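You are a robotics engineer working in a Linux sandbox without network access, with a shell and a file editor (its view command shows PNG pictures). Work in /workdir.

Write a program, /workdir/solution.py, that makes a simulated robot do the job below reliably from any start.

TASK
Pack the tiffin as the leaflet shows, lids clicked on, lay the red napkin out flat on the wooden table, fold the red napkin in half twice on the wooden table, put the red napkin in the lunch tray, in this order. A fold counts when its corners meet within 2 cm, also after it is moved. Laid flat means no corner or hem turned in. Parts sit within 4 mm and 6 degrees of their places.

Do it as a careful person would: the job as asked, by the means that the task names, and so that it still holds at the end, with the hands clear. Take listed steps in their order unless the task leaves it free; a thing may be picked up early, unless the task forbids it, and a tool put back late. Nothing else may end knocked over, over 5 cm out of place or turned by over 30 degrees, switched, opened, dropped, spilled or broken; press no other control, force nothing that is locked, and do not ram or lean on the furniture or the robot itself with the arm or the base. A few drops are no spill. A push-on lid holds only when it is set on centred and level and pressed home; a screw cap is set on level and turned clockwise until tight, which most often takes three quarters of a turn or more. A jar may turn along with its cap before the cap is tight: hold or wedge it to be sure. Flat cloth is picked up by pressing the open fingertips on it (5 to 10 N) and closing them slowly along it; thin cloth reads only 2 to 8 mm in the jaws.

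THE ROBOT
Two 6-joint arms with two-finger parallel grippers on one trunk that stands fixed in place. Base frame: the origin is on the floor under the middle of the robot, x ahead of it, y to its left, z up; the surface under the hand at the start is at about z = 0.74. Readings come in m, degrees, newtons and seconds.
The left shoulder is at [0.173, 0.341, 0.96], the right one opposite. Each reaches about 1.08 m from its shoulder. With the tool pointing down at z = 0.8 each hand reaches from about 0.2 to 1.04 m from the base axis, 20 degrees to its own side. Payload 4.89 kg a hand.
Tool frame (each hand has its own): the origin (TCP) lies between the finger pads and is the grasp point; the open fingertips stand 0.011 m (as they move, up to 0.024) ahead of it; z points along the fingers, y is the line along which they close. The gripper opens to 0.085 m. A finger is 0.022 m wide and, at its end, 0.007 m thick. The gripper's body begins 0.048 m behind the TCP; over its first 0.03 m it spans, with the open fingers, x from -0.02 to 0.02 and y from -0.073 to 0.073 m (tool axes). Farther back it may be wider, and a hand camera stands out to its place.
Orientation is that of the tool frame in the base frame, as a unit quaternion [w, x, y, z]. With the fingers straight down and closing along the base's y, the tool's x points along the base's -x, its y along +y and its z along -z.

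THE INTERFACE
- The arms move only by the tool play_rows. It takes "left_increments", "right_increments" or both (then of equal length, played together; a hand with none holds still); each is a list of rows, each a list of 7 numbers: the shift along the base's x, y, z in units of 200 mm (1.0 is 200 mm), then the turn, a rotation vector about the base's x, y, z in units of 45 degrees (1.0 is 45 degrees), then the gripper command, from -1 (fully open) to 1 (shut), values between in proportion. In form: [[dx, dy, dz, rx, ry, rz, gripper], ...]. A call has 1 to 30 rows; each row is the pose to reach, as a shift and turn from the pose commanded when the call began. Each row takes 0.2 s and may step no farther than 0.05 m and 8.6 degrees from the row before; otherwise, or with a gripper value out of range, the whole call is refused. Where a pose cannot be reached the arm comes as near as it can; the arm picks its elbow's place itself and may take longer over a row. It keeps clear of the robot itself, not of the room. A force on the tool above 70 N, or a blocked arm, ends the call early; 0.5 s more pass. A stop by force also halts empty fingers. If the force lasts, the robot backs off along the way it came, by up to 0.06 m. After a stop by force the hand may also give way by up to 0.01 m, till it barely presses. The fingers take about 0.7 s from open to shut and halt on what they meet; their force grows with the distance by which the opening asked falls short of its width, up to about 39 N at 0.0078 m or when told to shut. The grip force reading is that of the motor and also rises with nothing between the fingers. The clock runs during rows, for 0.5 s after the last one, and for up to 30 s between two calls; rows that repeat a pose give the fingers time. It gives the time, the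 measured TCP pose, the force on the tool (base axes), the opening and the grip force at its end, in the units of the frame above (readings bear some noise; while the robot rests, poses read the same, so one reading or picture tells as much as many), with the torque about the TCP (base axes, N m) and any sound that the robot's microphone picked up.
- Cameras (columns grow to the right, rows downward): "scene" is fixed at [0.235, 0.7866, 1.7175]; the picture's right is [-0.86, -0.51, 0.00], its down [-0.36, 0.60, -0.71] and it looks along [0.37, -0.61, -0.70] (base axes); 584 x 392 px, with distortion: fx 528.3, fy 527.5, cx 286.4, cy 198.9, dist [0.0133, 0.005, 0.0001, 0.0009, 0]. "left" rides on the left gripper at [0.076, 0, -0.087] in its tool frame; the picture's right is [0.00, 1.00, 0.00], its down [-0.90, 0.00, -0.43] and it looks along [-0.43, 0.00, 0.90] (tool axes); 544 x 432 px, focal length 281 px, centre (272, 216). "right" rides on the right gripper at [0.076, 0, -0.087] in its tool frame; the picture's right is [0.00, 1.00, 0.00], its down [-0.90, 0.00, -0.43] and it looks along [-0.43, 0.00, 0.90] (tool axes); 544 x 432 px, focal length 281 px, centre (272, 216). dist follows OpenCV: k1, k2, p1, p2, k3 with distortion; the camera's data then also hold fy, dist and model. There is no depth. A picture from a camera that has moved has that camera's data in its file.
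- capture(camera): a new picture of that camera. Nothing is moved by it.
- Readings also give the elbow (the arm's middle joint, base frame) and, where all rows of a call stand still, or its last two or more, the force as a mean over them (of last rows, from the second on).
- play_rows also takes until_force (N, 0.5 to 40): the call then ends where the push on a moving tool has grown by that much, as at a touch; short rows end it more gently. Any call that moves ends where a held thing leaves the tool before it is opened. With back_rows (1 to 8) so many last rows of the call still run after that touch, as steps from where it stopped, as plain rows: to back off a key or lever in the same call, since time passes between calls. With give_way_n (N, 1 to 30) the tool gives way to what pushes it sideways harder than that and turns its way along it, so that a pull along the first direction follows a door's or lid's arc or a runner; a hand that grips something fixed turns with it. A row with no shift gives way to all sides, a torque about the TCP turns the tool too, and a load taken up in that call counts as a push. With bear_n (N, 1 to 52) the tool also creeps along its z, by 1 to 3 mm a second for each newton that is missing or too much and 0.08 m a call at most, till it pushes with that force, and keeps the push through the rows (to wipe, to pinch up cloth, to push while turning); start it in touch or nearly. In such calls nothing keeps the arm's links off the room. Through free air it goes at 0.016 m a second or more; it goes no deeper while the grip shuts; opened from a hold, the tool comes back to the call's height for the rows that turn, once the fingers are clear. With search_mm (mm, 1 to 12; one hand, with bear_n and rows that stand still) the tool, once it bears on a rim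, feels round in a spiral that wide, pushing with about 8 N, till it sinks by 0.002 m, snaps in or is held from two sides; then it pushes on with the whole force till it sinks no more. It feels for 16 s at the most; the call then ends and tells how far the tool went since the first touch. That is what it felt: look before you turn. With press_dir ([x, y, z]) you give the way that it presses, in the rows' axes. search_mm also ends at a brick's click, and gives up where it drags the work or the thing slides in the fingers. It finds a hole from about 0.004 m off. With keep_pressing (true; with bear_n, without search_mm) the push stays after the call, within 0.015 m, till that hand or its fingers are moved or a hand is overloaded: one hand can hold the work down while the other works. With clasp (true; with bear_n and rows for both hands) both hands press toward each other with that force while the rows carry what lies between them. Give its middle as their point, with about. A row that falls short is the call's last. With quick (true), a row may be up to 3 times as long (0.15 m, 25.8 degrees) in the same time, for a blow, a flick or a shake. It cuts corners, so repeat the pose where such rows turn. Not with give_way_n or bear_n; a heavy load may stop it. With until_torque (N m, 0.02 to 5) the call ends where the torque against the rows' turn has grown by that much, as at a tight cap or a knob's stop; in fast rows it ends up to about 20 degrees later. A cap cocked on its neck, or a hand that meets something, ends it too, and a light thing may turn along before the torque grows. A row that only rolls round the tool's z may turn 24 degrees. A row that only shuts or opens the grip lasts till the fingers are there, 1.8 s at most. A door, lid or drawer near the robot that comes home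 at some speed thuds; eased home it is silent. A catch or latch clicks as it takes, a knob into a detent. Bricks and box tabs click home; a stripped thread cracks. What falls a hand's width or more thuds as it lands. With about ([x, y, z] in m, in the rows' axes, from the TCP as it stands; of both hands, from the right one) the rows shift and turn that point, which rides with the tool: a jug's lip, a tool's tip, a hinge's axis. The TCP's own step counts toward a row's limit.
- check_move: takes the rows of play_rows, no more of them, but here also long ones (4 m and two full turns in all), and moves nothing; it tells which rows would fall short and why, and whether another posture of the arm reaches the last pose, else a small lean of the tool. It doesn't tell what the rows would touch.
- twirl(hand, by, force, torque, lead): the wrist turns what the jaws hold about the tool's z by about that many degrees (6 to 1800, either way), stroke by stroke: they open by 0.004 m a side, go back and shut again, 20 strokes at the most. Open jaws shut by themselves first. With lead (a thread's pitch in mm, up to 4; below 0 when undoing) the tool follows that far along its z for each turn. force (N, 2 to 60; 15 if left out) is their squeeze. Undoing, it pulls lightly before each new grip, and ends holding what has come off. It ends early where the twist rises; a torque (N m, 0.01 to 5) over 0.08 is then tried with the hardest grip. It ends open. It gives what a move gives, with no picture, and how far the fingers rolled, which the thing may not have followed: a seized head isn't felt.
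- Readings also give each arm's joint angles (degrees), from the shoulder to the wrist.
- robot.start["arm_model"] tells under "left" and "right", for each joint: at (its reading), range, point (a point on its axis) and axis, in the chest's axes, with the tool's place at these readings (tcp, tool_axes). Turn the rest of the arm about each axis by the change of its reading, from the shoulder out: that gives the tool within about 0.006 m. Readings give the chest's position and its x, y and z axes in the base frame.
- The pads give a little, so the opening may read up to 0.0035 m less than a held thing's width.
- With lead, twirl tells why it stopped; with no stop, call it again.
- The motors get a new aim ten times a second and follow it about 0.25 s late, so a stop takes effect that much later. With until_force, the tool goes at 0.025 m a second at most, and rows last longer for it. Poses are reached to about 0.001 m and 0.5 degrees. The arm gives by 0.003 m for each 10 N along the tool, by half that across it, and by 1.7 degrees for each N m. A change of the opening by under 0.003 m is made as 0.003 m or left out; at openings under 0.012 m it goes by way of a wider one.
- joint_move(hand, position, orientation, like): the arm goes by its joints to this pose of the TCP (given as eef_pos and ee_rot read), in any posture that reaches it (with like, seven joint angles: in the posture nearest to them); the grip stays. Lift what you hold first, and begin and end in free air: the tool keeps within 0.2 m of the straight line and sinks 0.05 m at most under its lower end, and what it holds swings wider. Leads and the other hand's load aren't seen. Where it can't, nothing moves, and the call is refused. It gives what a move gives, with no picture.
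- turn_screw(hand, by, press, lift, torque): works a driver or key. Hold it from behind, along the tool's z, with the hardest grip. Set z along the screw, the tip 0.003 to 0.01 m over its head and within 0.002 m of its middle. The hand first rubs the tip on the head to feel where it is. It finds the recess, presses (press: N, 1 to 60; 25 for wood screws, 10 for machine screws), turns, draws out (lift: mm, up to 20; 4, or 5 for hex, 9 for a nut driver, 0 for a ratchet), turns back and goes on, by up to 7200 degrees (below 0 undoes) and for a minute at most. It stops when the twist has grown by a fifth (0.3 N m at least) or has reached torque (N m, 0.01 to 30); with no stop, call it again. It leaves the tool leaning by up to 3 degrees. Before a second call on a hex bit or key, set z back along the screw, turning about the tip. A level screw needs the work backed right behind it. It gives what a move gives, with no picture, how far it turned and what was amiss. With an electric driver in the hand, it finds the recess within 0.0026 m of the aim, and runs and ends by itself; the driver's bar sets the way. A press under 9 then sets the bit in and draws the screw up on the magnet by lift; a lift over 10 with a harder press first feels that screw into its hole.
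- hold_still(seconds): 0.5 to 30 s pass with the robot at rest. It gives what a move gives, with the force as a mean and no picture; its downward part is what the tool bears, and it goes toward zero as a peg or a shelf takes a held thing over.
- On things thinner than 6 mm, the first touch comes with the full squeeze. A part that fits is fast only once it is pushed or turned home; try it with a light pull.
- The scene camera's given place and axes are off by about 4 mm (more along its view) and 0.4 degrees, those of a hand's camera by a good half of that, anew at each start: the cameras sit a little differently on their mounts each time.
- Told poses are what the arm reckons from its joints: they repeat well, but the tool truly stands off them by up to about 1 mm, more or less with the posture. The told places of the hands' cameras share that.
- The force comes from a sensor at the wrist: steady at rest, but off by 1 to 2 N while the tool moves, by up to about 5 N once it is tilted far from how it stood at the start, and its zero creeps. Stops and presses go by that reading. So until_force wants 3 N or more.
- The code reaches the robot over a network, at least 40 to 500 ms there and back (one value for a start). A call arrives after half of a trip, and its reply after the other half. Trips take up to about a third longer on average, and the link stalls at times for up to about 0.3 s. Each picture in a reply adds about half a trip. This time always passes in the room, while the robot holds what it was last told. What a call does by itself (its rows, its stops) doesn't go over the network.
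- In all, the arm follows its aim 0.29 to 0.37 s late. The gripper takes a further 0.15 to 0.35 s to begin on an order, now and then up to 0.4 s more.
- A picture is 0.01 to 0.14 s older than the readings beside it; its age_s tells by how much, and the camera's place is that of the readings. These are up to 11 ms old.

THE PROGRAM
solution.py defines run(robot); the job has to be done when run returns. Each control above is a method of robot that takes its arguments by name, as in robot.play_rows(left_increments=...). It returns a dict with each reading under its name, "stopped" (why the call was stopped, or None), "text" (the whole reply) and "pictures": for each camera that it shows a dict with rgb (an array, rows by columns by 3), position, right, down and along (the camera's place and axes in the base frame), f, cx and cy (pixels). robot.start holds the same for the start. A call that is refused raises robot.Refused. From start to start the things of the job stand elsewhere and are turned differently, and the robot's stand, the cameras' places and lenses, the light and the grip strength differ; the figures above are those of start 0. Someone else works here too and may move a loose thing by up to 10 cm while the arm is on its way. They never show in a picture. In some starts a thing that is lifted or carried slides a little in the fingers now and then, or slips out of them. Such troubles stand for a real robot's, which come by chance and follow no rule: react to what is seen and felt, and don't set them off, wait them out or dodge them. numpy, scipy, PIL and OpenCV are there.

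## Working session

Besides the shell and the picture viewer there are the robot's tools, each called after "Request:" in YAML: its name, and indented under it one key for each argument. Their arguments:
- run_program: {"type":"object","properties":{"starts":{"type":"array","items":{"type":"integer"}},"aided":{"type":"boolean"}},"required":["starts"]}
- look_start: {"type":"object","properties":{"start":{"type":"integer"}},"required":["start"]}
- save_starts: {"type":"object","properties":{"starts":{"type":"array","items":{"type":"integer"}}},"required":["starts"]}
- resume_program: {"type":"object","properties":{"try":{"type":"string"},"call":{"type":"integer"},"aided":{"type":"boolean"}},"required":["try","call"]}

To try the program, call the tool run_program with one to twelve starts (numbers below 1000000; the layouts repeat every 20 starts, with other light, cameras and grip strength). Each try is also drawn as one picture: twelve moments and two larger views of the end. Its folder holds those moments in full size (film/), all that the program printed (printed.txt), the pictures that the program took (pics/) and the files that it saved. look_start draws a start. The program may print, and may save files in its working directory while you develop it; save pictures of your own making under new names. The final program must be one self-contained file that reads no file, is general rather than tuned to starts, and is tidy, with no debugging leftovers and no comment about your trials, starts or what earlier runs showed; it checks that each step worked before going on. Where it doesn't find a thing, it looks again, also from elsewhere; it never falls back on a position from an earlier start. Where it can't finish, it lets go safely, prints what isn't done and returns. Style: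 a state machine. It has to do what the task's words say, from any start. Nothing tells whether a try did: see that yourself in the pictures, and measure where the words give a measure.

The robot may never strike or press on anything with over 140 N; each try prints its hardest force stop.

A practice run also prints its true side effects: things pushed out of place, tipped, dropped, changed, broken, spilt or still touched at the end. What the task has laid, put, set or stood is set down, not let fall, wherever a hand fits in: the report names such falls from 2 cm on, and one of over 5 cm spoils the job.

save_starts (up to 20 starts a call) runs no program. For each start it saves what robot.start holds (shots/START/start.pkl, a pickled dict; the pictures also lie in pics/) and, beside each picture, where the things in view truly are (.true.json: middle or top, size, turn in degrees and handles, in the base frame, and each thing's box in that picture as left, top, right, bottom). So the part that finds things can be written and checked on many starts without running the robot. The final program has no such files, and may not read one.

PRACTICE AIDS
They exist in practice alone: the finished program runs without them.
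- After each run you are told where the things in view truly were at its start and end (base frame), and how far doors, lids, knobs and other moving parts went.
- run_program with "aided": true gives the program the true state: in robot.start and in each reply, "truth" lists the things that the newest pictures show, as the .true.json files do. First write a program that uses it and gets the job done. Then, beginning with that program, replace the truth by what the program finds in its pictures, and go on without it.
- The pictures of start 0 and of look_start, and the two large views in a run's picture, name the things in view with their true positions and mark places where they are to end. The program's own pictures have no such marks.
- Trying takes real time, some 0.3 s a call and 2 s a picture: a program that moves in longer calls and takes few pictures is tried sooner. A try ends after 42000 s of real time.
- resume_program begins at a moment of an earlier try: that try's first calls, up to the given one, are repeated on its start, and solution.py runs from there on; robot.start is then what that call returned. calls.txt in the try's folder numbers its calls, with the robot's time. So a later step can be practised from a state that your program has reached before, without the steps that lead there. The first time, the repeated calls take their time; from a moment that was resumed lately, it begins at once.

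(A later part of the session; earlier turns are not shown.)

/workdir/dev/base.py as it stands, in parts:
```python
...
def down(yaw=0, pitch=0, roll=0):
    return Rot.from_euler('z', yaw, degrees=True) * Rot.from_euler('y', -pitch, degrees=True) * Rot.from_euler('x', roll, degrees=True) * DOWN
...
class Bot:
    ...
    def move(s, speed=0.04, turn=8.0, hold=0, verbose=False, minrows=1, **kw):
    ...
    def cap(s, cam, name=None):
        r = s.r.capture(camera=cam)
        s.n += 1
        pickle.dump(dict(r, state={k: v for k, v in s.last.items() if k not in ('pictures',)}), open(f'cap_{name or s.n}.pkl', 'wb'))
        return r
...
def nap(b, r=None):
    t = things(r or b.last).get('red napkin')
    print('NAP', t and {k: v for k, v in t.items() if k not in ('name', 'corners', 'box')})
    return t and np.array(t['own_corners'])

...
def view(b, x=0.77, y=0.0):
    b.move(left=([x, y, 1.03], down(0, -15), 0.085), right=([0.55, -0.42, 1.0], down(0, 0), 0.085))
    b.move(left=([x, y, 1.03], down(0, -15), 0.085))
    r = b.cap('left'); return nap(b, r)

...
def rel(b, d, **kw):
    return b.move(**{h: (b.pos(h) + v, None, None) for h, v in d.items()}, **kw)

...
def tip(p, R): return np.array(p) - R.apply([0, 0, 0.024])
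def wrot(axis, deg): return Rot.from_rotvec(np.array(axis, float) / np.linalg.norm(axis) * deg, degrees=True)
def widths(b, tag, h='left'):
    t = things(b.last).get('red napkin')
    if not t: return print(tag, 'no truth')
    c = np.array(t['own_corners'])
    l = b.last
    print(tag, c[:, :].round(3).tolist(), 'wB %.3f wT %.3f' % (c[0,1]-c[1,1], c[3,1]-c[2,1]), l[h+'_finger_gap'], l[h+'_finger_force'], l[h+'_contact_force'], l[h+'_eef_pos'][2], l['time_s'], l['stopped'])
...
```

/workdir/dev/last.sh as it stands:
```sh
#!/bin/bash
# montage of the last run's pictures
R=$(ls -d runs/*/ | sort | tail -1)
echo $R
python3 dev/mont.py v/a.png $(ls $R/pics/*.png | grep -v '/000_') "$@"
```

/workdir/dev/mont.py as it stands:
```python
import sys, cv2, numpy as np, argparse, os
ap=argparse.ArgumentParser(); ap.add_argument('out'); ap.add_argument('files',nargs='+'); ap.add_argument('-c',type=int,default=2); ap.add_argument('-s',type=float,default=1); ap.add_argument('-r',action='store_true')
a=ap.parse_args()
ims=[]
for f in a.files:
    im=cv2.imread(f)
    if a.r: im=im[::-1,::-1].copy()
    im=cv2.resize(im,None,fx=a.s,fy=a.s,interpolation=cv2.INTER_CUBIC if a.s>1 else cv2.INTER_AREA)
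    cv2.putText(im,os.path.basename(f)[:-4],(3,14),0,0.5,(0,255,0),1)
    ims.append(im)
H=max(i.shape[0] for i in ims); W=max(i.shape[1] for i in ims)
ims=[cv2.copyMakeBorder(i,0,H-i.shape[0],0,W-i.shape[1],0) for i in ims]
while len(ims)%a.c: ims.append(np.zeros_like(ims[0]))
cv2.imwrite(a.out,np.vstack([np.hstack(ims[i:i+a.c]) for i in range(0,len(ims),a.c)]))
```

```bash
cd /workdir; cut -c1-700 $(ls -d runs/*/ | tail -1)/printed.txt
```

```text
t=4.0 left p=[0.6202, 0.0994, 0.8594] F=[0.2, -0.5, -0.6] T=[0.05, 0.02, -0.02] gap=0.0605 gf=0.1 stop=None {}
t=4.0 right p=[0.8005, -0.2503, 0.8998] F=[-0.2, -0.1, 0.1] T=[0.01, -0.04, 0.0] gap=0.0605 gf=0.1 stop=None {}
{'stopped': None, 'text': 'right hand would fall short: row 1 (row 1: joint 6 at its end (1 is at the shoulder); short by 0.031 m and 17.0 degrees; another posture of the arm reaches the last pose)', 'right hand would fall short': 'row 1 (row 1: joint 6 at its end (1 is at the shoulder); short by 0.031 m and 17.0 degrees; another posture of the arm reaches the last pose)', 'truth': [{'name': 'bottom tiffin tin', 'centre': [0.676, 0.269, 0.771], 'size': [0.104, 0.104, 0.046], 'yaw': -90.0, 'tilt': 0, 'foot_top_z': [0.748, 0.794]}, {'name': 'mini mayo tub', 'centre': [0.575, 0.343, 0.762], 'size': [0.044, 0.044, 0.028], 'yaw': 104.0, 'tilt': 0, 'foot_top_z': [0.748, 0.776]}, {'name': 'cooling 
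t=7.2 right p=[0.7998, -0.2496, 0.9002] F=[0.3, -0.5, 0.3] T=[0.06, 0.04, -0.01] gap=0.0605 gf=0.1 stop=None {}
t=10.3 right p=[0.7998, -0.2496, 0.9] F=[0.5, -0.2, 0.8] T=[0.03, 0.07, 0.0] gap=0.0605 gf=0.0 stop=None {}
every row is in reach
0 0 every row is in reach
10 10 every row is in reach
15 15 right hand would fall short: row 1 (row 1: joint 3 at its end (1 is at the shoulder); short by 0.026 m and 8.0 degrees; no clear posture reaches the last pose from here; it does with the tool turned by [20.0, -22.0, -5.0] degrees about the base axes)
25 0 every row is in reach
25 10 every row is in reach
35 0 every row is in reach
side 0 0 every row is in reach
side 5 5 every row is in reach
side 10 10 every row is in reach
side 15 15 every row is in reach
```

```bash
cd /workdir; cat > dev/kin.py <<'E'
import numpy as np, pickle
from base import *
S = pickle.load(open('/workdir/shots/19/start.pkl', 'rb'))
def fk(h, q):
    m = S['arm_model'][h]; R = np.eye(3); t = np.array([0, 0, 0.96]); pts = []; axs = []
    for a, p, at, qi in zip(m['axis'], m['point'], m['at'], q):
        pts.append(R @ p + t); axs.append(R @ a)
        Rj = Rot.from_rotvec(np.array(a) * (qi - at), degrees=True).as_matrix()
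        t = t + R @ (p - Rj @ p); R = R @ Rj
    return R @ m['tcp'] + t, R @ np.array(m['tool_axes']).T, np.array(pts), np.array(axs)
def ik(h, p, R):
    m = S['arm_model'][h]; q = np.array(m['at'], float); R = R.as_matrix()
    for i in range(200):
        x, M, pts, axs = fk(h, q)
        e = np.r_[p - x, 0.2 * Rot.from_matrix(R @ M.T).as_rotvec()]
        if np.linalg.norm(e) < 1e-4: break
        J = np.vstack([np.cross(axs, x - pts).T, 0.2 * axs.T])
        dq = np.degrees(J.T @ np.linalg.solve(J @ J.T + 1e-3 * np.eye(6), e))
        q += dq * min(1, 15 / np.abs(dq).max()); q[3] = max(q[3], 2)
    return q, np.linalg.norm(e)
def caps(h, q):
    x, M, P, A = fk(h, q)
    T = lambda v: x + M @ v
    u = lambda v: v / np.linalg.norm(v)
    w3 = T([0, 0, -0.242])
    return {'fore': (P[3], P[4], 0.042), 'w1': (P[4] - 0.02 * u(P[5] - P[4]), P[5], 0.042), 'w2': (P[5] - 0.02 * u(w3 - P[5]), w3, 0.042), 'w3': (T([0, 0, -0.262]), T([0, 0, -0.1]), 0.042),
            'cam': (T([0.078, 0, -0.095]), T([0.04, 0, -0.11]), 0.022), 'box': (T([-0.045, 0, -0.085]), T([-0.045, 0, -0.105]), 0.017), 'fing': (T([0, 0.05, -0.06]), T([0, -0.05, -0.06]), 0.022)}
def segd(a, b):
    t = np.linspace(0, 1, 25)[:, None]
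    A = a[0] + t * (a[1] - a[0]); B = b[0] + t * (b[1] - b[0])
    return np.linalg.norm(A[:, None] - B[None], axis=2).min() - a[2] - b[2]
def pair(pl, Rl, pr, Rr):
    ql, el = ik('left', tip(pl, Rl), Rl); qr, er = ik('right', tip(pr, Rr), Rr)
    cl, cr = caps('left', ql), caps('right', qr)
    d = min((segd(a, b), i, j) for i, a in cl.items() for j, b in cr.items())
    return 'err %.3f %.3f elbow %.0f %.0f j6 %.0f %.0f clear %.3f %s %s' % (el, er, ql[3], qr[3], ql[6], qr[6], *d)
E
cd dev; cat > /tmp/t.py <<'E'
from kin import *
print('seen ok', pair([0.88,0.07,0.742],down(0,0,-15),[0.875,-0.07,0.742],down(0,0,15)))
print('seen avoided', pair([0.77,0.0,0.976],down(0,-15),[0.6,-0.35,0.976],down(0,0)))
print('seen avoided result', pair([0.779,0.016,0.961],down(0,-15),[0.6,-0.35,0.976],down(0,0)))
for x,y in [(0.712,0),(0.6,0),(0.6,-0.1),(0.45,-0.14),(0.42,0.06)]:
  print(x,y)
  for ln,lf in [(0,0),(15,5),(25,5),(15,15),(25,15)]:
    N=wrot([0,1,0],-ln)*down(0)
    print('  ',ln,lf,'L near',pair([x,y,.742],N,[x+.13,y,.742],wrot([0,1,0],lf)*down(179)), '| R near', pair([x+.13,y,.742],wrot([0,1,0],lf)*down(-179),[x,y,.742],N))
  for l in (5,10,15,20):
    N=wrot([1,0,0],-l)*wrot([0,1,0],-8)*down(0); F=wrot([1,0,0],l)*wrot([0,1,0],8)*down(179)
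    print('   sidelean',l,pair([x,y,.742],N,[x+.13,y,.742],F))
  for l in (0,5,10,15):
    print('   side',l,pair([x+.1,y+.065,.742],wrot([1,0,0],-l)*down(-90),[x+.1,y-.065,.742],wrot([1,0,0],l)*down(90)))
  print('   far apart', pair([x,y,.742],down(0),[x+.31,y,.742],down(0)), pair([x,y,.742],down(0,10),[x+.31,y,.742],down(0,10)))
E
PYTHONPATH=. python3 /tmp/t.py
```

```text
Traceback (most recent call last):
  File "/tmp/t.py", line 1, in <module>
    from kin import *
  File "/workdir/dev/kin.py", line 2, in <module>
    from base import *
  File "/workdir/dev/base.py", line 1, in <module>
    import numpy as np, cv2, pickle, json
ModuleNotFoundError: No module named 'cv2'
```

```bash
cd /workdir/dev; echo $PYTHONPATH; cp /tmp/t.py t.py; python3 t.py
```

```text
seen ok err 0.000 0.000 elbow 44 46 j6 10 10 clear 0.043 fing fing
seen avoided err 0.021 0.000 elbow 2 102 j6 19 -7 clear 0.270 fing fing
seen avoided result err 0.015 0.000 elbow 2 102 j6 18 -7 clear 0.289 fing fing
0.712 0
   0 0 L near err 0.000 0.000 elbow 71 35 j6 23 -159 clear -0.040 w2 w2 | R near err 0.000 0.000 elbow 35 71 j6 -159 23 clear -0.040 w2 w2
   15 5 L near err 0.000 0.000 elbow 84 23 j6 24 -160 clear 0.033 w3 w2 | R near err 0.000 0.000 elbow 23 84 j6 -160 24 clear 0.033 w2 w3
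   25 5 L near err 0.000 0.000 elbow 90 23 j6 24 -160 clear 0.066 box box | R near err 0.000 0.000 elbow 23 90 j6 -160 24 clear 0.066 box box
   15 15 L near err 0.000 0.041 elbow 84 2 j6 24 -161 clear 0.047 box box | R near err 0.041 0.000 elbow 2 84 j6 -161 24 clear 0.047 box box
   25 15 L near err 0.000 0.041 elbow 90 2 j6 24 -161 clear 0.067 box box | R near err 0.041 0.000 elbow 2 90 j6 -161 24 clear 0.067 box box
   sidelean 5 err 0.000 0.000 elbow 81 22 j6 23 -162 clear 0.038 w3 w2
   sidelean 10 err 0.000 0.000 elbow 84 28 j6 22 -164 clear 0.047 box box
   sidelean 15 err 0.000 0.000 elbow 86 33 j6 21 -166 clear 0.058 box box
   sidelean 20 err 0.000 0.000 elbow 88 38 j6 21 192 clear 0.071 box box
   side 0 err 0.000 0.000 elbow 56 56 j6 -74 -74 clear 0.006 box box
   side 5 err 0.000 0.000 elbow 59 59 j6 -76 -76 clear 0.025 box box
   side 10 err 0.000 0.000 elbow 61 61 j6 -77 -77 clear 0.045 box box
   side 15 err 0.000 0.000 elbow 64 64 j6 -78 -78 clear 0.066 box box
   far apart err 0.000 0.205 elbow 71 2 j6 23 16 clear 0.027 w3 w2 err 0.000 0.155 elbow 80 2 j6 24 16 clear 0.025 box w2
0.6 0
   0 0 L near err 0.000 0.000 elbow 91 67 j6 27 -157 clear -0.035 w2 w2 | R near err 0.000 0.000 elbow 67 91 j6 -157 27 clear -0.035 w2 w2
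   15 5 L near err 0.000 0.000 elbow 101 62 j6 29 -157 clear 0.036 w3 w2 | R near err 0.000 0.000 elbow 62 101 j6 -157 29 clear 0.036 w2 w3
   25 5 L near err 0.000 0.000 elbow 106 62 j6 29 -157 clear 0.066 box box | R near err 0.000 0.000 elbow 62 106 j6 -157 29 clear 0.066 box box
   15 15 L near err 0.000 0.000 elbow 101 49 j6 29 -159 clear 0.066 box box | R near err 0.000 0.000 elbow 49 101 j6 -159 29 clear 0.066 box box
   25 15 L near err 0.000 0.000 elbow 106 49 j6 29 -159 clear 0.086 box box | R near err 0.000 0.000 elbow 49 106 j6 -159 29 clear 0.086 box box
   sidelean 5 err 0.000 0.000 elbow 99 62 j6 27 -160 clear 0.040 box box
   sidelean 10 err 0.000 0.000 elbow 102 65 j6 26 -162 clear 0.047 box box
   sidelean 15 err 0.000 0.000 elbow 104 67 j6 25 -164 clear 0.058 box box
   sidelean 20 err 0.000 0.000 elbow 106 70 j6 24 194 clear 0.071 box box
   side 0 err 0.000 0.000 elbow 81 81 j6 -72 -72 clear 0.006 box box
   side 5 err 0.000 0.000 elbow 84 83 j6 -73 -73 clear 0.025 box box
   side 10 err 0.000 0.000 elbow 86 86 j6 -75 -75 clear 0.045 box box
   side 15 err 0.000 0.000 elbow 88 88 j6 -76 -76 clear 0.066 box box
   far apart err 0.000 0.038 elbow 91 2 j6 27 18 clear 0.099 w3 w2 err 0.000 0.000 elbow 98 24 j6 28 19 clear 0.112 w3 w2
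0.6 -0.1
   0 0 L near err 0.000 0.000 elbow 77 79 j6 34 -164 clear -0.050 w2 w2 | R near err 0.000 0.000 elbow 51 102 j6 -150 18 clear -0.021 w2 w2
   15 5 L near err 0.000 0.000 elbow 87 74 j6 36 -164 clear 0.028 w3 w2 | R near err 0.000 0.000 elbow 44 112 j6 -151 20 clear 0.046 box box
   25 5 L near err 0.000 0.000 elbow 92 74 j6 36 -164 clear 0.066 box box | R near err 0.000 0.000 elbow 44 117 j6 -151 20 clear 0.066 box box
   15 15 L near err 0.000 0.000 elbow 87 62 j6 36 -166 clear 0.065 box box | R near err 0.000 0.000 elbow 24 112 j6 -153 20 clear 0.065 box box
   25 15 L near err 0.000 0.000 elbow 92 62 j6 36 -166 clear 0.086 box box | R near err 0.000 0.000 elbow 24 117 j6 -153 20 clear 0.086 box box
   sidelean 5 err 0.000 0.000 elbow 86 73 j6 34 -167 clear 0.031 w3 w2
   sidelean 10 err 0.000 0.000 elbow 90 75 j6 33 -169 clear 0.047 box box
   sidelean 15 err 0.000 0.000 elbow 92 77 j6 33 -172 clear 0.058 box box
   sidelean 20 err 0.000 0.000 elbow 95 78 j6 32 186 clear 0.071 box box
   side 0 err 0.000 0.000 elbow 69 90 j6 -64 -79 clear 0.006 box box
   side 5 err 0.000 0.000 elbow 72 92 j6 -66 -81 clear 0.025 box box
   side 10 err 0.000 0.000 elbow 75 93 j6 -67 -83 clear 0.045 box box
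   side 15 err 0.000 0.000 elbow 78 95 j6 -69 -85 clear 0.066 box box
   far apart err 0.000 0.000 elbow 77 24 j6 34 12 clear 0.109 w3 fore err 0.000 0.000 elbow 84 44 j6 35 13 clear 0.106 w3 w2
0.45 -0.14
   0 0 L near err 0.000 0.000 elbow 91 109 j6 44 -164 clear -0.049 w2 w2 | R near err 0.000 0.000 elbow 74 127 j6 -142 19 clear -0.006 w2 w2
   15 5 L near err 0.000 0.000 elbow 99 105 j6 47 -164 clear 0.028 w3 w2 | R near err 0.000 0.000 elbow 70 136 j6 -143 22 clear 0.046 box box
   25 5 L near err 0.000 0.000 elbow 102 105 j6 48 -164 clear 0.066 box box | R near err 0.000 0.000 elbow 70 140 j6 -143 23 clear 0.066 box box
   15 15 L near err 0.000 0.000 elbow 99 96 j6 47 -166 clear 0.066 box box | R near err 0.000 0.000 elbow 60 136 j6 -146 22 clear 0.065 box box
   25 15 L near err 0.000 0.000 elbow 102 96 j6 48 -166 clear 0.086 box box | R near err 0.000 0.000 elbow 60 140 j6 -146 23 clear 0.086 box box
   sidelean 5 err 0.000 0.000 elbow 99 104 j6 45 -168 clear 0.030 w3 w2
   sidelean 10 err 0.000 0.000 elbow 103 106 j6 44 -170 clear 0.047 box box
   sidelean 15 err 0.000 0.000 elbow 106 108 j6 43 -173 clear 0.058 box box
   sidelean 20 err 0.000 0.000 elbow 109 109 j6 43 184 clear 0.071 box box
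   side 0 err 0.000 0.000 elbow 89 118 j6 -56 -81 clear 0.006 box box
   side 5 err 0.000 0.000 elbow 92 120 j6 -57 -83 clear 0.025 box box
   side 10 err 0.000 0.000 elbow 95 121 j6 -59 -86 clear 0.045 box box
   side 15 err 0.000 0.000 elbow 98 122 j6 -60 -89 clear 0.065 box box
   far apart err 0.000 0.000 elbow 91 76 j6 44 12 clear 0.110 w2 w2 err 0.000 0.000 elbow 96 85 j6 46 12 clear 0.106 w3 w2
0.42 0.06
   0 0 L near err 0.000 0.000 elbow 122 91 j6 30 -146 clear -0.013 w2 w2 | R near err 0.000 0.000 elbow 105 107 j6 -155 40 clear -0.032 w2 w2
   15 5 L near err 0.000 0.000 elbow 130 87 j6 33 -147 clear 0.046 box box | R near err 0.000 0.000 elbow 102 114 j6 -156 44 clear 0.038 w2 w3
   25 5 L near err 0.000 0.000 elbow 134 87 j6 35 -147 clear 0.066 box box | R near err 0.000 0.000 elbow 102 117 j6 -156 46 clear 0.066 box box
   15 15 L near err 0.000 0.000 elbow 130 79 j6 33 -150 clear 0.065 box box | R near err 0.000 0.000 elbow 94 114 j6 -159 44 clear 0.066 box box
   25 15 L near err 0.000 0.000 elbow 134 79 j6 35 -150 clear 0.086 box box | R near err 0.000 0.000 elbow 94 117 j6 -159 46 clear 0.086 box box
   sidelean 5 err 0.000 0.000 elbow 130 88 j6 30 -150 clear 0.040 box box
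   sidelean 10 err 0.000 0.000 elbow 132 91 j6 28 -152 clear 0.047 box box
   sidelean 15 err 0.000 0.000 elbow 135 94 j6 26 -154 clear 0.058 box box
   sidelean 20 err 0.000 0.000 elbow 137 97 j6 25 204 clear 0.071 box box
   side 0 err 0.000 0.000 elbow 116 103 j6 -72 -60 clear 0.006 box box
   side 5 err 0.000 0.000 elbow 118 106 j6 -74 -62 clear 0.025 box box
   side 10 err 0.000 0.000 elbow 120 109 j6 -76 -64 clear 0.045 box box
   side 15 err 0.000 0.000 elbow 122 111 j6 -79 -66 clear 0.065 box box
   far apart err 0.000 0.000 elbow 122 58 j6 30 26 clear 0.125 w2 w2 err 0.000 0.000 elbow 128 68 j6 32 27 clear 0.122 w3 w2
```

```bash
cd /workdir; sed -i 's/left=(\[x, y, 1.03\], down(0, -15), 0.085)/left=([x-0.03, y, 1.0], down(0, -8), 0.085)/g' dev/base.py; cat > dev/e3.py <<'E'
def run(robot):
    b = Bot(robot); b.quiet = True
    gap = 0.06
    Rr = wrot([0, 1, 0], 7) * down(179.9)
    Rl = wrot([0, 1, 0], -15) * down(0)
    b.move(left=([0.62, 0.1, 0.86], Rl, gap), right=([0.75, -0.25, 0.9], down(90), gap))
    b.move(right=([0.84, -0.02, 0.84], Rr, gap))
    pl, pr = np.array([0.705, 0, 0.742]), np.array([0.835, 0, 0.742])
    b.move(left=(tip(pl + [0,0,0.04], Rl), Rl, gap), right=(tip(pr + [0,0,0.04], Rr), Rr, gap))
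    b.quiet = False
    b.move(left=(tip(pl, Rl), Rl, gap), right=(tip(pr, Rr), Rr, gap), speed=0.02)
    both = lambda g: dict(left=(None, None, g), right=(None, None, g), press_dir=[0, 0, -1])
    b.move(**both(None), minrows=5, bear_n=12); widths(b, gap)
    b.move(**both(0.015), minrows=6, bear_n=10); widths(b, 15); b.cap('left'); b.cap('right')
    b.move(**both(0.0), minrows=1, hold=1, bear_n=5); widths(b, 0)
    b.move(**both(0.0), minrows=3, bear_n=3); widths(b, 0); b.cap('left'); b.cap('right')
    two = lambda v: dict(left=v, right=v)
    rel(b, two([0,0,0.10]), speed=0.015); widths(b, 'up'); b.cap('left')
    b.quiet = True
    rel(b, two([-0.02,0.08,0.07]), speed=0.015); widths(b, 'up'); b.cap('left')
    rel(b, two([0,-0.19,-0.162]), speed=0.015); widths(b, 'dn'); b.cap('left')
    b.move(left=(None, None, 0.04), right=(None, None, 0.04), minrows=1, hold=1)
    rel(b, two([0,-0.03,0.08]), speed=0.02)
    b.move(right=([0.75, -0.3, 0.9], down(90), gap))
    c = view(b, 0.76)
E
cat dev/base.py dev/e3.py > solution.py
```

```text
(no output)
```

Request:
resume_program:
  try: "runs/008_start0"
  call: 56
  aided: true

```text
start 0: the program ran to its end; ended at 144 s after 24 calls; force stops 1, the hardest at 83 N; side effects: none; picture: runs/014_start0/film.png
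truly, at the start (base frame, m): bottom tiffin tin middle [0.676, 0.269, 0.771], turned -90.0 degrees; mini mayo tub middle [0.575, 0.343, 0.762], turned 104.0 degrees; cooling ring middle [0.681, 0.401, 0.758], turned -90.0 degrees; cutlet tin middle [0.814, 0.269, 0.773], turned -90.0 degrees; white tub lid middle [0.556, 0.26, 0.755], turned -48.0 degrees; tiffin lid middle [0.814, 0.399, 0.765], turned -90.0 degrees; red napkin middle [0.734, 0.007, 0.754], its own corners [[0.901, 0.091, 0.741], [0.894, -0.089, 0.744], [0.569, -0.078, 0.741], [0.573, 0.087, 0.742]], 40% lying open; wooden table top [0.892, 0.005, 0.74], turned -90.0 degrees; lunch tray top [0.665, -0.324, 0.744], turned -89.0 degrees; lunch tray middle [0.665, -0.324, 0.749], turned -89.0 degrees
truly, at the end (base frame, m): bottom tiffin tin middle [0.676, 0.269, 0.771], turned -90.0 degrees; mini mayo tub middle [0.575, 0.343, 0.762], turned 104.0 degrees; cooling ring middle [0.681, 0.401, 0.758], turned -90.0 degrees; cutlet tin middle [0.814, 0.269, 0.773], turned -90.0 degrees; white tub lid middle [0.556, 0.26, 0.755], turned -48.0 degrees; tiffin lid middle [0.814, 0.399, 0.765], turned -90.0 degrees; red napkin middle [0.772, -0.094, 0.747], its own corners [[0.692, -0.005, 0.741], [0.701, -0.097, 0.74], [0.672, -0.078, 0.741], [0.701, -0.004, 0.746]], 24% lying open; wooden table top [0.892, 0.005, 0.74], turned -90.0 degrees; lunch tray top [0.665, -0.324, 0.744], turned -89.0 degrees; lunch tray middle [0.665, -0.324, 0.749], turned -89.0 degrees; tiffin leaflet middle [1.081, 0.125, 0.873], turned -90.0 degrees; tiffin board middle [0.706, 0.333, 0.744], turned -90.0 degrees
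7, 0.751], [0.7, 0.147, 0.748]] wB 0.306 wT 0.294 0.0061 9.2 [0.5, 0.8, 4.5] 0.7699 123.1 None
t=125.1 left p=[0.6993, 0.0002, 0.7706] F=[0.8, 1.1, 4.9] T=[0.15, -0.09, -0.04] gap=0.0029 gf=38.5 stop=None {}
t=125.1 right p=[0.838, 0.0004, 0.7669] F=[0.1, -1.0, 2.9] T=[0.12, 0.11, -0.06] gap=0.0026 gf=38.8 stop=None {}
0 [[0.683, 0.145, 0.741], [0.702, -0.158, 0.744], [0.684, -0.144, 0.75], [0.697, 0.144, 0.748]] wB 0.303 wT 0.288 0.0029 38.5 [0.8, 1.1, 4.9] 0.7706 125.1 None
t=127.5 left p=[0.6991, 0.0004, 0.8669] F=[1.0, -0.3, -0.7] T=[0.04, 0.04, -0.04] gap=0.0029 gf=38.7 stop=None {}
t=127.5 right p=[0.8375, -0.0003, 0.8653] F=[-0.5, -1.3, -0.4] T=[0.18, 0.08, -0.05] gap=0.0026 gf=39.3 stop=None {}
up [[0.677, 0.075, 0.741], [0.705, -0.102, 0.745], [0.672, -0.08, 0.741], [0.69, 0.077, 0.744]] wB 0.177 wT 0.157 0.0029 38.7 [1.0, -0.3, -0.7] 0.8669 127.5 None
up [[0.671, 0.074, 0.741], [0.696, -0.074, 0.744], [0.66, -0.047, 0.742], [0.68, 0.076, 0.744]] wB 0.148 wT 0.123 0.0029 38.8 [1.5, -1.0, -1.1] 0.8852 128.7 None
t=132.8 left p=[0.7011, -0.1496, 0.7689] F=[3.2, -2.1, 4.0] T=[0.06, -0.02, -0.02] gap=0.0029 gf=38.6 stop=stopped in row 17 (right hand): the force on the tool passed its limit at 83 N (the readings are from after the stop); the commanded pose is now the measured one {'stops so far': '1, the hardest at 83 N', 'stopped in row 17 (right hand)': 'the force on the tool passed its limit at 83 N (the readings are from after the stop); the commanded pose is now the measured one'}
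t=132.8 right p=[0.8402, -0.1564, 0.7669] F=[-4.8, -2.7, 9.7] T=[0.1, 0.06, -0.01] gap=0.0026 gf=39.0 stop=stopped in row 17 (right hand): the force on the tool passed its limit at 83 N (the readings are from after the stop); the commanded pose is now the measured one {'stops so far': '1, the hardest at 83 N', 'stopped in row 17 (right hand)': 'the force on the tool passed its limit at 83 N (the readings are from after the stop); the commanded pose is now the measured one'}
dn [[0.693, -0.009, 0.741], [0.701, -0.097, 0.74], [0.673, -0.08, 0.741], [0.701, -0.009, 0.744]] wB 0.088 wT 0.071 0.0029 38.6 [3.2, -2.1, 4.0] 0.7689 132.8 stopped in row 17 (right hand): the force on the tool passed its limit at 83 N (the readings are from after the stop); the commanded pose is now the measured one
NAP {'centre': [0.772, -0.094, 0.747], 'top_z': 0.766, 'own_corners': [[0.692, -0.005, 0.741], [0.701, -0.097, 0.74], [0.672, -0.078, 0.741], [0.701, -0.004, 0.746]], 'lies_open': 0.24}
```

```bash
cd /workdir; dev/last.sh -c 3 -r; cut -c1-220 $(ls -d runs/*/ | tail -1)/printed.txt | head -8
```

```text
runs/014_start0/
t=110.1 left p=[0.699, 0.0002, 0.7656] F=[-0.1, -0.5, -0.8] T=[0.07, -0.04, -0.02] gap=0.0608 gf=0.0 stop=None {}
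t=110.1 right p=[0.8384, 0.0003, 0.766] F=[0.0, -0.5, 0.7] T=[0.06, 0.0, -0.01] gap=0.0602 gf=0.0 stop=None {}
t=112.5 left p=[0.6997, -0.0005, 0.762] F=[-1.1, 0.1, 13.8] T=[0.31, 0.06, -0.02] gap=0.0611 gf=4.0 stop=None {}
t=112.5 right p=[0.8383, 0.0005, 0.7608] F=[-2.2, -0.4, 13.7] T=[0.08, -0.01, -0.01] gap=0.0611 gf=3.7 stop=None {}
0.06 [[0.677, 0.171, 0.741], [0.69, -0.175, 0.744], [0.682, -0.173, 0.752], [0.701, 0.177, 0.748]] wB 0.346 wT 0.350 0.0611 4.0 [-1.1, 0.1, 13.8] 0.762 112.5 None
t=117.0 left p=[0.6996, -0.0005, 0.7674] F=[0.2, -0.6, 10.5] T=[0.04, 0.07, -0.04] gap=0.0144 gf=3.8 stop=None {}
t=117.0 right p=[0.8395, 0.0001, 0.7667] F=[-0.3, 0.0, 10.6] T=[0.04, -0.09, -0.02] gap=0.0141 gf=1.7 stop=None {}
15 [[0.679, 0.15, 0.741], [0.702, -0.158, 0.744], [0.689, -0.149, 0.751], [0.698, 0.152, 0.748]] wB 0.308 wT 0.301 0.0144 3.8 [0.2, -0.6, 10.5] 0.7674 117.0 None
```

View /workdir/v/a.png

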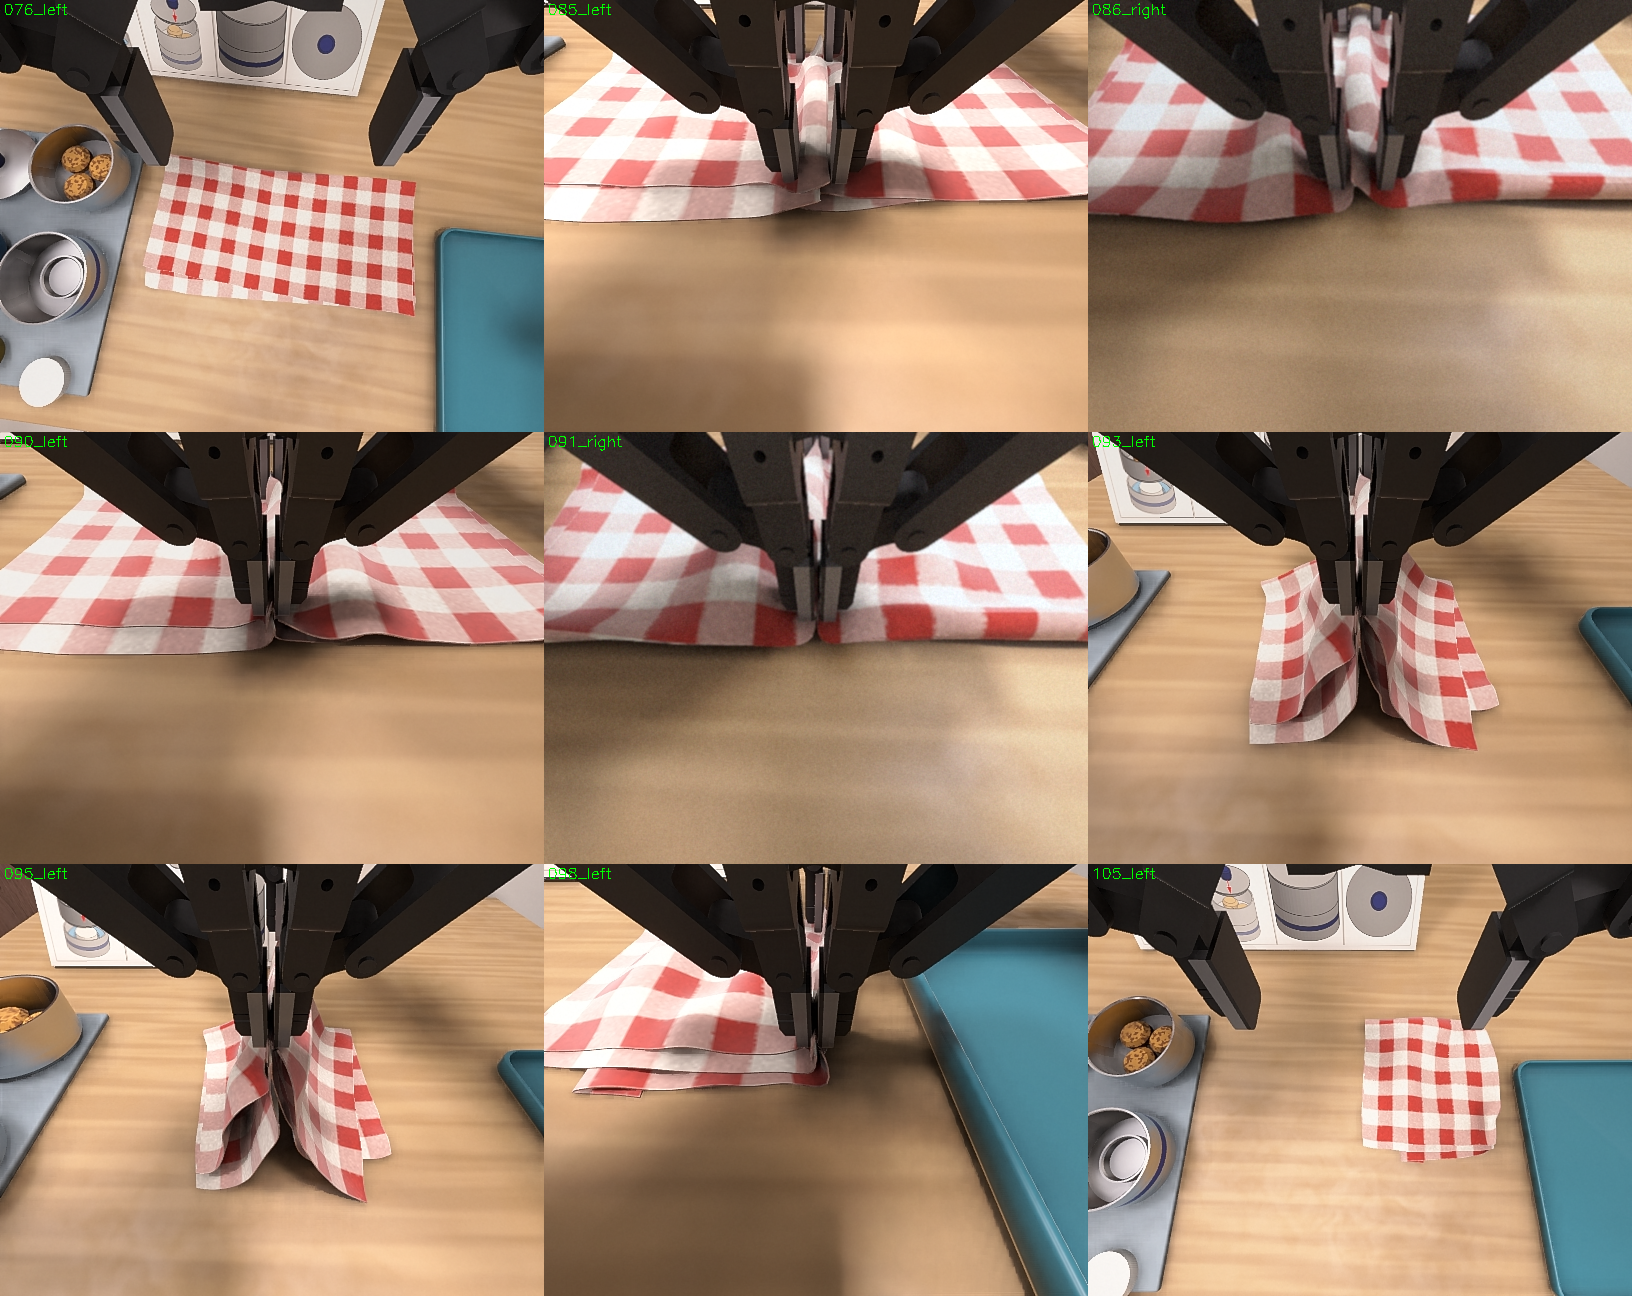

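```bash
cd /workdir; grep " 127\." runs/014_start0/calls.txt; cat > dev/e3.py <<'E'
def run(robot):
    b = Bot(robot); b.quiet = True
    b.gap = dict(left=0, right=0)
    Rr = wrot([0, 1, 0], 7) * down(179.9)
    Rl = wrot([0, 1, 0], -15) * down(0)
    pl, pr = np.array([0.705, 0, 0.745]), np.array([0.835, 0, 0.743])
    def both(v, **kw):
        b.move(left=(tip(pl + v, Rl), Rl, None), right=(tip(pr + v, Rr), Rr, None), **kw)
        print([l for l in b.last['text'].split('\n') if not l.startswith(('left_', 'right_', 'chest', 'left joints', 'right joints'))], b.last['right_joint angles'])
    both([-0.02, 0.08, 0.17], speed=0.015); widths(b, 'up')
    both([-0.06, 0.02, 0.18], speed=0.015); widths(b, 'up')
    both([-0.08, 0.08, 0.18], speed=0.015); widths(b, 'up'); b.cap('left')
    both([-0.08, -0.12, 0.006], speed=0.015); widths(b, 'dn'); b.cap('left')
    b.move(left=(None, None, 0.03), right=(None, None, 0.03), minrows=1, hold=1)
    both([-0.08, -0.15, 0.08], speed=0.02)
    b.move(right=([0.7, -0.35, 0.9], down(90), 0.06))
    c = view(b, 0.72)
    b.move(left=([0.55, 0.2, 0.95], down(-45, 20), 0.085), right=([0.7, -0.13, 0.9], down(0), 0.06))
    b.quiet = False
    x = c[:, 0].mean() + 0.085
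    b.move(right=([x, -0.105, 0.766], down(0), 0.06), speed=0.03)
    b.move(right=(None, None, None), minrows=5, bear_n=12); b.cap('right')
    b.move(right=(None, None, 0.015), minrows=6, bear_n=10); widths(b, 15)
    b.move(right=(None, None, 0.0), minrows=1, hold=1, bear_n=3); widths(b, 0)
    b.move(right=(None, None, 0.0), minrows=3, bear_n=3); widths(b, 0); b.cap('right')
    b.move(right=([x, -0.16, 0.81], down(0), 0.0), speed=0.012); widths(b, 0); b.cap('left')
    b.move(right=([0.665, -0.37, 0.81], down(0), 0.0), speed=0.015); widths(b, 0); b.cap('left')
    b.move(right=([0.665, -0.41, 0.774], down(0), 0.0), speed=0.012); widths(b, 0); b.cap('left')
    b.move(right=(None, None, 0.025), minrows=1, hold=1)
    b.move(right=([0.665, -0.42, 0.84], down(0), None), speed=0.02)
    b.move(right=([0.64, -0.32, 0.94], down(0), 0.085))
    nap(b, b.cap('right'))
E
cat dev/base.py dev/e3.py > solution.py
```

```text
69 127.5 s play_rows
70 127.5 s capture
```

Request:
resume_program:
  try: "runs/014_start0"
  call: 70
  aided: true

```text
start 0: the program ran to its end; ended at 177 s after 30 calls; force stops 0; side effects: none; picture: runs/015_start0/film.png
truly, at the start (base frame, m): bottom tiffin tin middle [0.676, 0.269, 0.771], turned -90.0 degrees; mini mayo tub middle [0.575, 0.343, 0.762], turned 104.0 degrees; cooling ring middle [0.681, 0.401, 0.758], turned -90.0 degrees; cutlet tin middle [0.814, 0.269, 0.773], turned -90.0 degrees; white tub lid middle [0.556, 0.26, 0.755], turned -48.0 degrees; tiffin lid middle [0.814, 0.399, 0.765], turned -90.0 degrees; red napkin middle [0.734, 0.007, 0.754], its own corners [[0.901, 0.091, 0.741], [0.894, -0.089, 0.744], [0.569, -0.078, 0.741], [0.573, 0.087, 0.742]], 40% lying open; wooden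 table top [0.892, 0.005, 0.74], turned -90.0 degrees; lunch tray top [0.665, -0.324, 0.744], turned -89.0 degrees; lunch tray middle [0.665, -0.324, 0.749], turned -89.0 degrees
truly, at the end (base frame, m): bottom tiffin tin middle [0.676, 0.269, 0.771], turned -90.0 degrees; mini mayo tub middle [0.575, 0.343, 0.762], turned 104.0 degrees; cooling ring middle [0.681, 0.401, 0.758], turned -90.0 degrees; cutlet tin middle [0.814, 0.269, 0.773], turned -90.0 degrees; white tub lid middle [0.556, 0.26, 0.755], turned -48.0 degrees; tiffin lid middle [0.814, 0.399, 0.765], turned -90.0 degrees; red napkin middle [0.657, -0.373, 0.752], its own corners [[0.559, -0.317, 0.745], [0.598, -0.272, 0.746], [0.565, -0.31, 0.745], [0.565, -0.317, 0.752]], 23% lying open; wooden table top [0.892, 0.005, 0.74], turned -90.0 degrees; lunch tray top [0.665, -0.324, 0.744], turned -89.0 degrees; lunch tray middle [0.665, -0.324, 0.749], turned -89.0 degrees; tiffin board middle [0.706, 0.333, 0.744], turned -90.0 degrees
.742], [0.591, 0.002, 0.741], [0.605, 0.021, 0.751]], 'lies_open': 0.26}
t=155.0 right p=[0.6941, -0.1043, 0.7666] F=[0.2, -0.1, 0.0] T=[0.0, 0.04, 0.0] gap=0.0605 gf=0.1 stop=None {}
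t=156.7 right p=[0.6945, -0.1037, 0.7605] F=[-2.5, -0.8, 12.7] T=[0.03, 0.1, 0.03] gap=0.0614 gf=3.8 stop=None {}
t=161.0 right p=[0.6954, -0.1044, 0.7662] F=[-0.8, -1.6, 10.5] T=[0.25, -0.03, 0.0] gap=0.0154 gf=0.2 stop=None {}
15 [[0.599, -0.002, 0.741], [0.631, 0.034, 0.742], [0.591, -0.014, 0.741], [0.601, -0.006, 0.75]] wB -0.036 wT 0.008 0.0851 0.0 [0.6, -1.2, -0.7] 0.9491 161.0 None
t=163.1 right p=[0.6946, -0.1043, 0.7665] F=[-0.2, -0.9, 4.8] T=[0.12, 0.03, 0.0] gap=0.0035 gf=38.3 stop=None {}
0 [[0.595, -0.013, 0.743], [0.628, 0.03, 0.742], [0.59, -0.016, 0.741], [0.597, -0.017, 0.748]] wB -0.043 wT -0.001 0.0851 0.0 [0.4, -1.2, -0.8] 0.9491 163.1 None
t=164.5 right p=[0.6947, -0.1042, 0.7666] F=[-0.3, -0.6, 3.3] T=[0.09, -0.01, -0.01] gap=0.0035 gf=38.2 stop=None {}
0 [[0.595, -0.013, 0.744], [0.627, 0.03, 0.742], [0.59, -0.016, 0.741], [0.597, -0.017, 0.748]] wB -0.043 wT -0.001 0.0851 0.1 [0.3, -1.3, -0.6] 0.949 164.5 None
t=166.5 right p=[0.6934, -0.1593, 0.8086] F=[0.5, 0.5, 0.1] T=[-0.07, 0.1, -0.01] gap=0.0035 gf=38.5 stop=None {}
0 [[0.59, -0.088, 0.741], [0.621, -0.042, 0.742], [0.588, -0.089, 0.741], [0.593, -0.09, 0.747]] wB -0.046 wT -0.001 0.0851 0.1 [0.4, -1.2, -0.8] 0.949 166.5 None
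t=170.3 right p=[0.665, -0.3707, 0.8104] F=[-0.4, 0.2, -0.1] T=[-0.02, -0.04, 0.0] gap=0.0035 gf=38.8 stop=None {}
0 [[0.563, -0.293, 0.745], [0.599, -0.247, 0.746], [0.565, -0.287, 0.745], [0.568, -0.293, 0.751]] wB -0.046 wT -0.006 0.0851 0.0 [0.2, -1.2, -0.8] 0.949 170.3 None
t=172.2 right p=[0.6654, -0.4094, 0.7741] F=[0.4, 0.1, 0.6] T=[0.06, 0.06, -0.01] gap=0.0035 gf=39.1 stop=None {}
0 [[0.562, -0.318, 0.745], [0.598, -0.272, 0.746], [0.565, -0.31, 0.745], [0.568, -0.319, 0.751]] wB -0.046 wT -0.009 0.0851 0.0 [0.2, -1.3, -0.8] 0.949 172.2 None
t=173.8 right p=[0.6654, -0.4097, 0.7732] F=[-0.4, -0.2, 0.4] T=[0.03, -0.04, -0.01] gap=0.025 gf=0.0 stop=None {}
t=175.3 right p=[0.6642, -0.4203, 0.8406] F=[-1.5, -0.7, 0.9] T=[0.09, -0.21, -0.01] gap=0.025 gf=0.0 stop=None {}
t=176.9 right p=[0.6401, -0.3197, 0.9399] F=[-0.1, -0.3, 0.5] T=[0.04, -0.01, -0.01] gap=0.0851 gf=0.1 stop=None {}
NAP {'centre': [0.657, -0.373, 0.752], 'top_z': 0.786, 'own_corners': [[0.559, -0.317, 0.745], [0.598, -0.272, 0.746], [0.565, -0.31, 0.745], [0.565, -0.317, 0.752]], 'lies_open': 0.23}
```

```bash
cd /workdir; dev/last.sh -c 4 -s 0.85 -r; cut -c1-420 $(ls -d runs/*/ | tail -1)/printed.txt | head -8
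```

```text
runs/015_start0/
['time_s: 128.7', 'right hand out of reach, approached as far as the arm can: row 2 (row 2: joint 3 at its end (1 is at the shoulder); short by 0.014 m and 0.0 degrees)'] [19.6, 77.8, 0.0, 1.2, 72.4, 87.5, -160.4]
up [[0.671, 0.074, 0.741], [0.696, -0.072, 0.743], [0.66, -0.046, 0.742], [0.68, 0.075, 0.744]] wB 0.146 wT 0.121 0.0029 39.0 [1.2, -0.7, -1.2] 0.8852 128.7 None
['time_s: 130.8'] [21.5, 59.6, 0.0, 26.9, 80.1, 87.3, -158.6]
up [[0.627, 0.022, 0.773], [0.659, -0.001, 0.747], [0.615, -0.001, 0.786], [0.633, 0.061, 0.793]] wB 0.023 wT 0.062 0.0029 38.7 [2.0, -0.5, -0.9] 0.9481 130.8 None
['time_s: 132.6'] [25.9, 64.9, 0.0, 16.7, 75.3, 87.3, -154.1]
up [[0.607, 0.096, 0.774], [0.637, 0.074, 0.746], [0.594, 0.074, 0.785], [0.612, 0.121, 0.794]] wB 0.022 wT 0.047 0.0029 38.2 [0.8, -0.8, -1.0] 0.9489 132.6 None
['time_s: 137.0'] [12.5, 52.2, 0.0, 67.4, 112.7, 88.3, -167.4]
dn [[0.604, 0.024, 0.741], [0.636, 0.051, 0.742], [0.591, 0.002, 0.741], [0.605, 0.019, 0.751]] wB -0.027 wT 0.017 0.0029 39.0 [1.4, 0.0, 0.4] 0.7739 137.0 None
```

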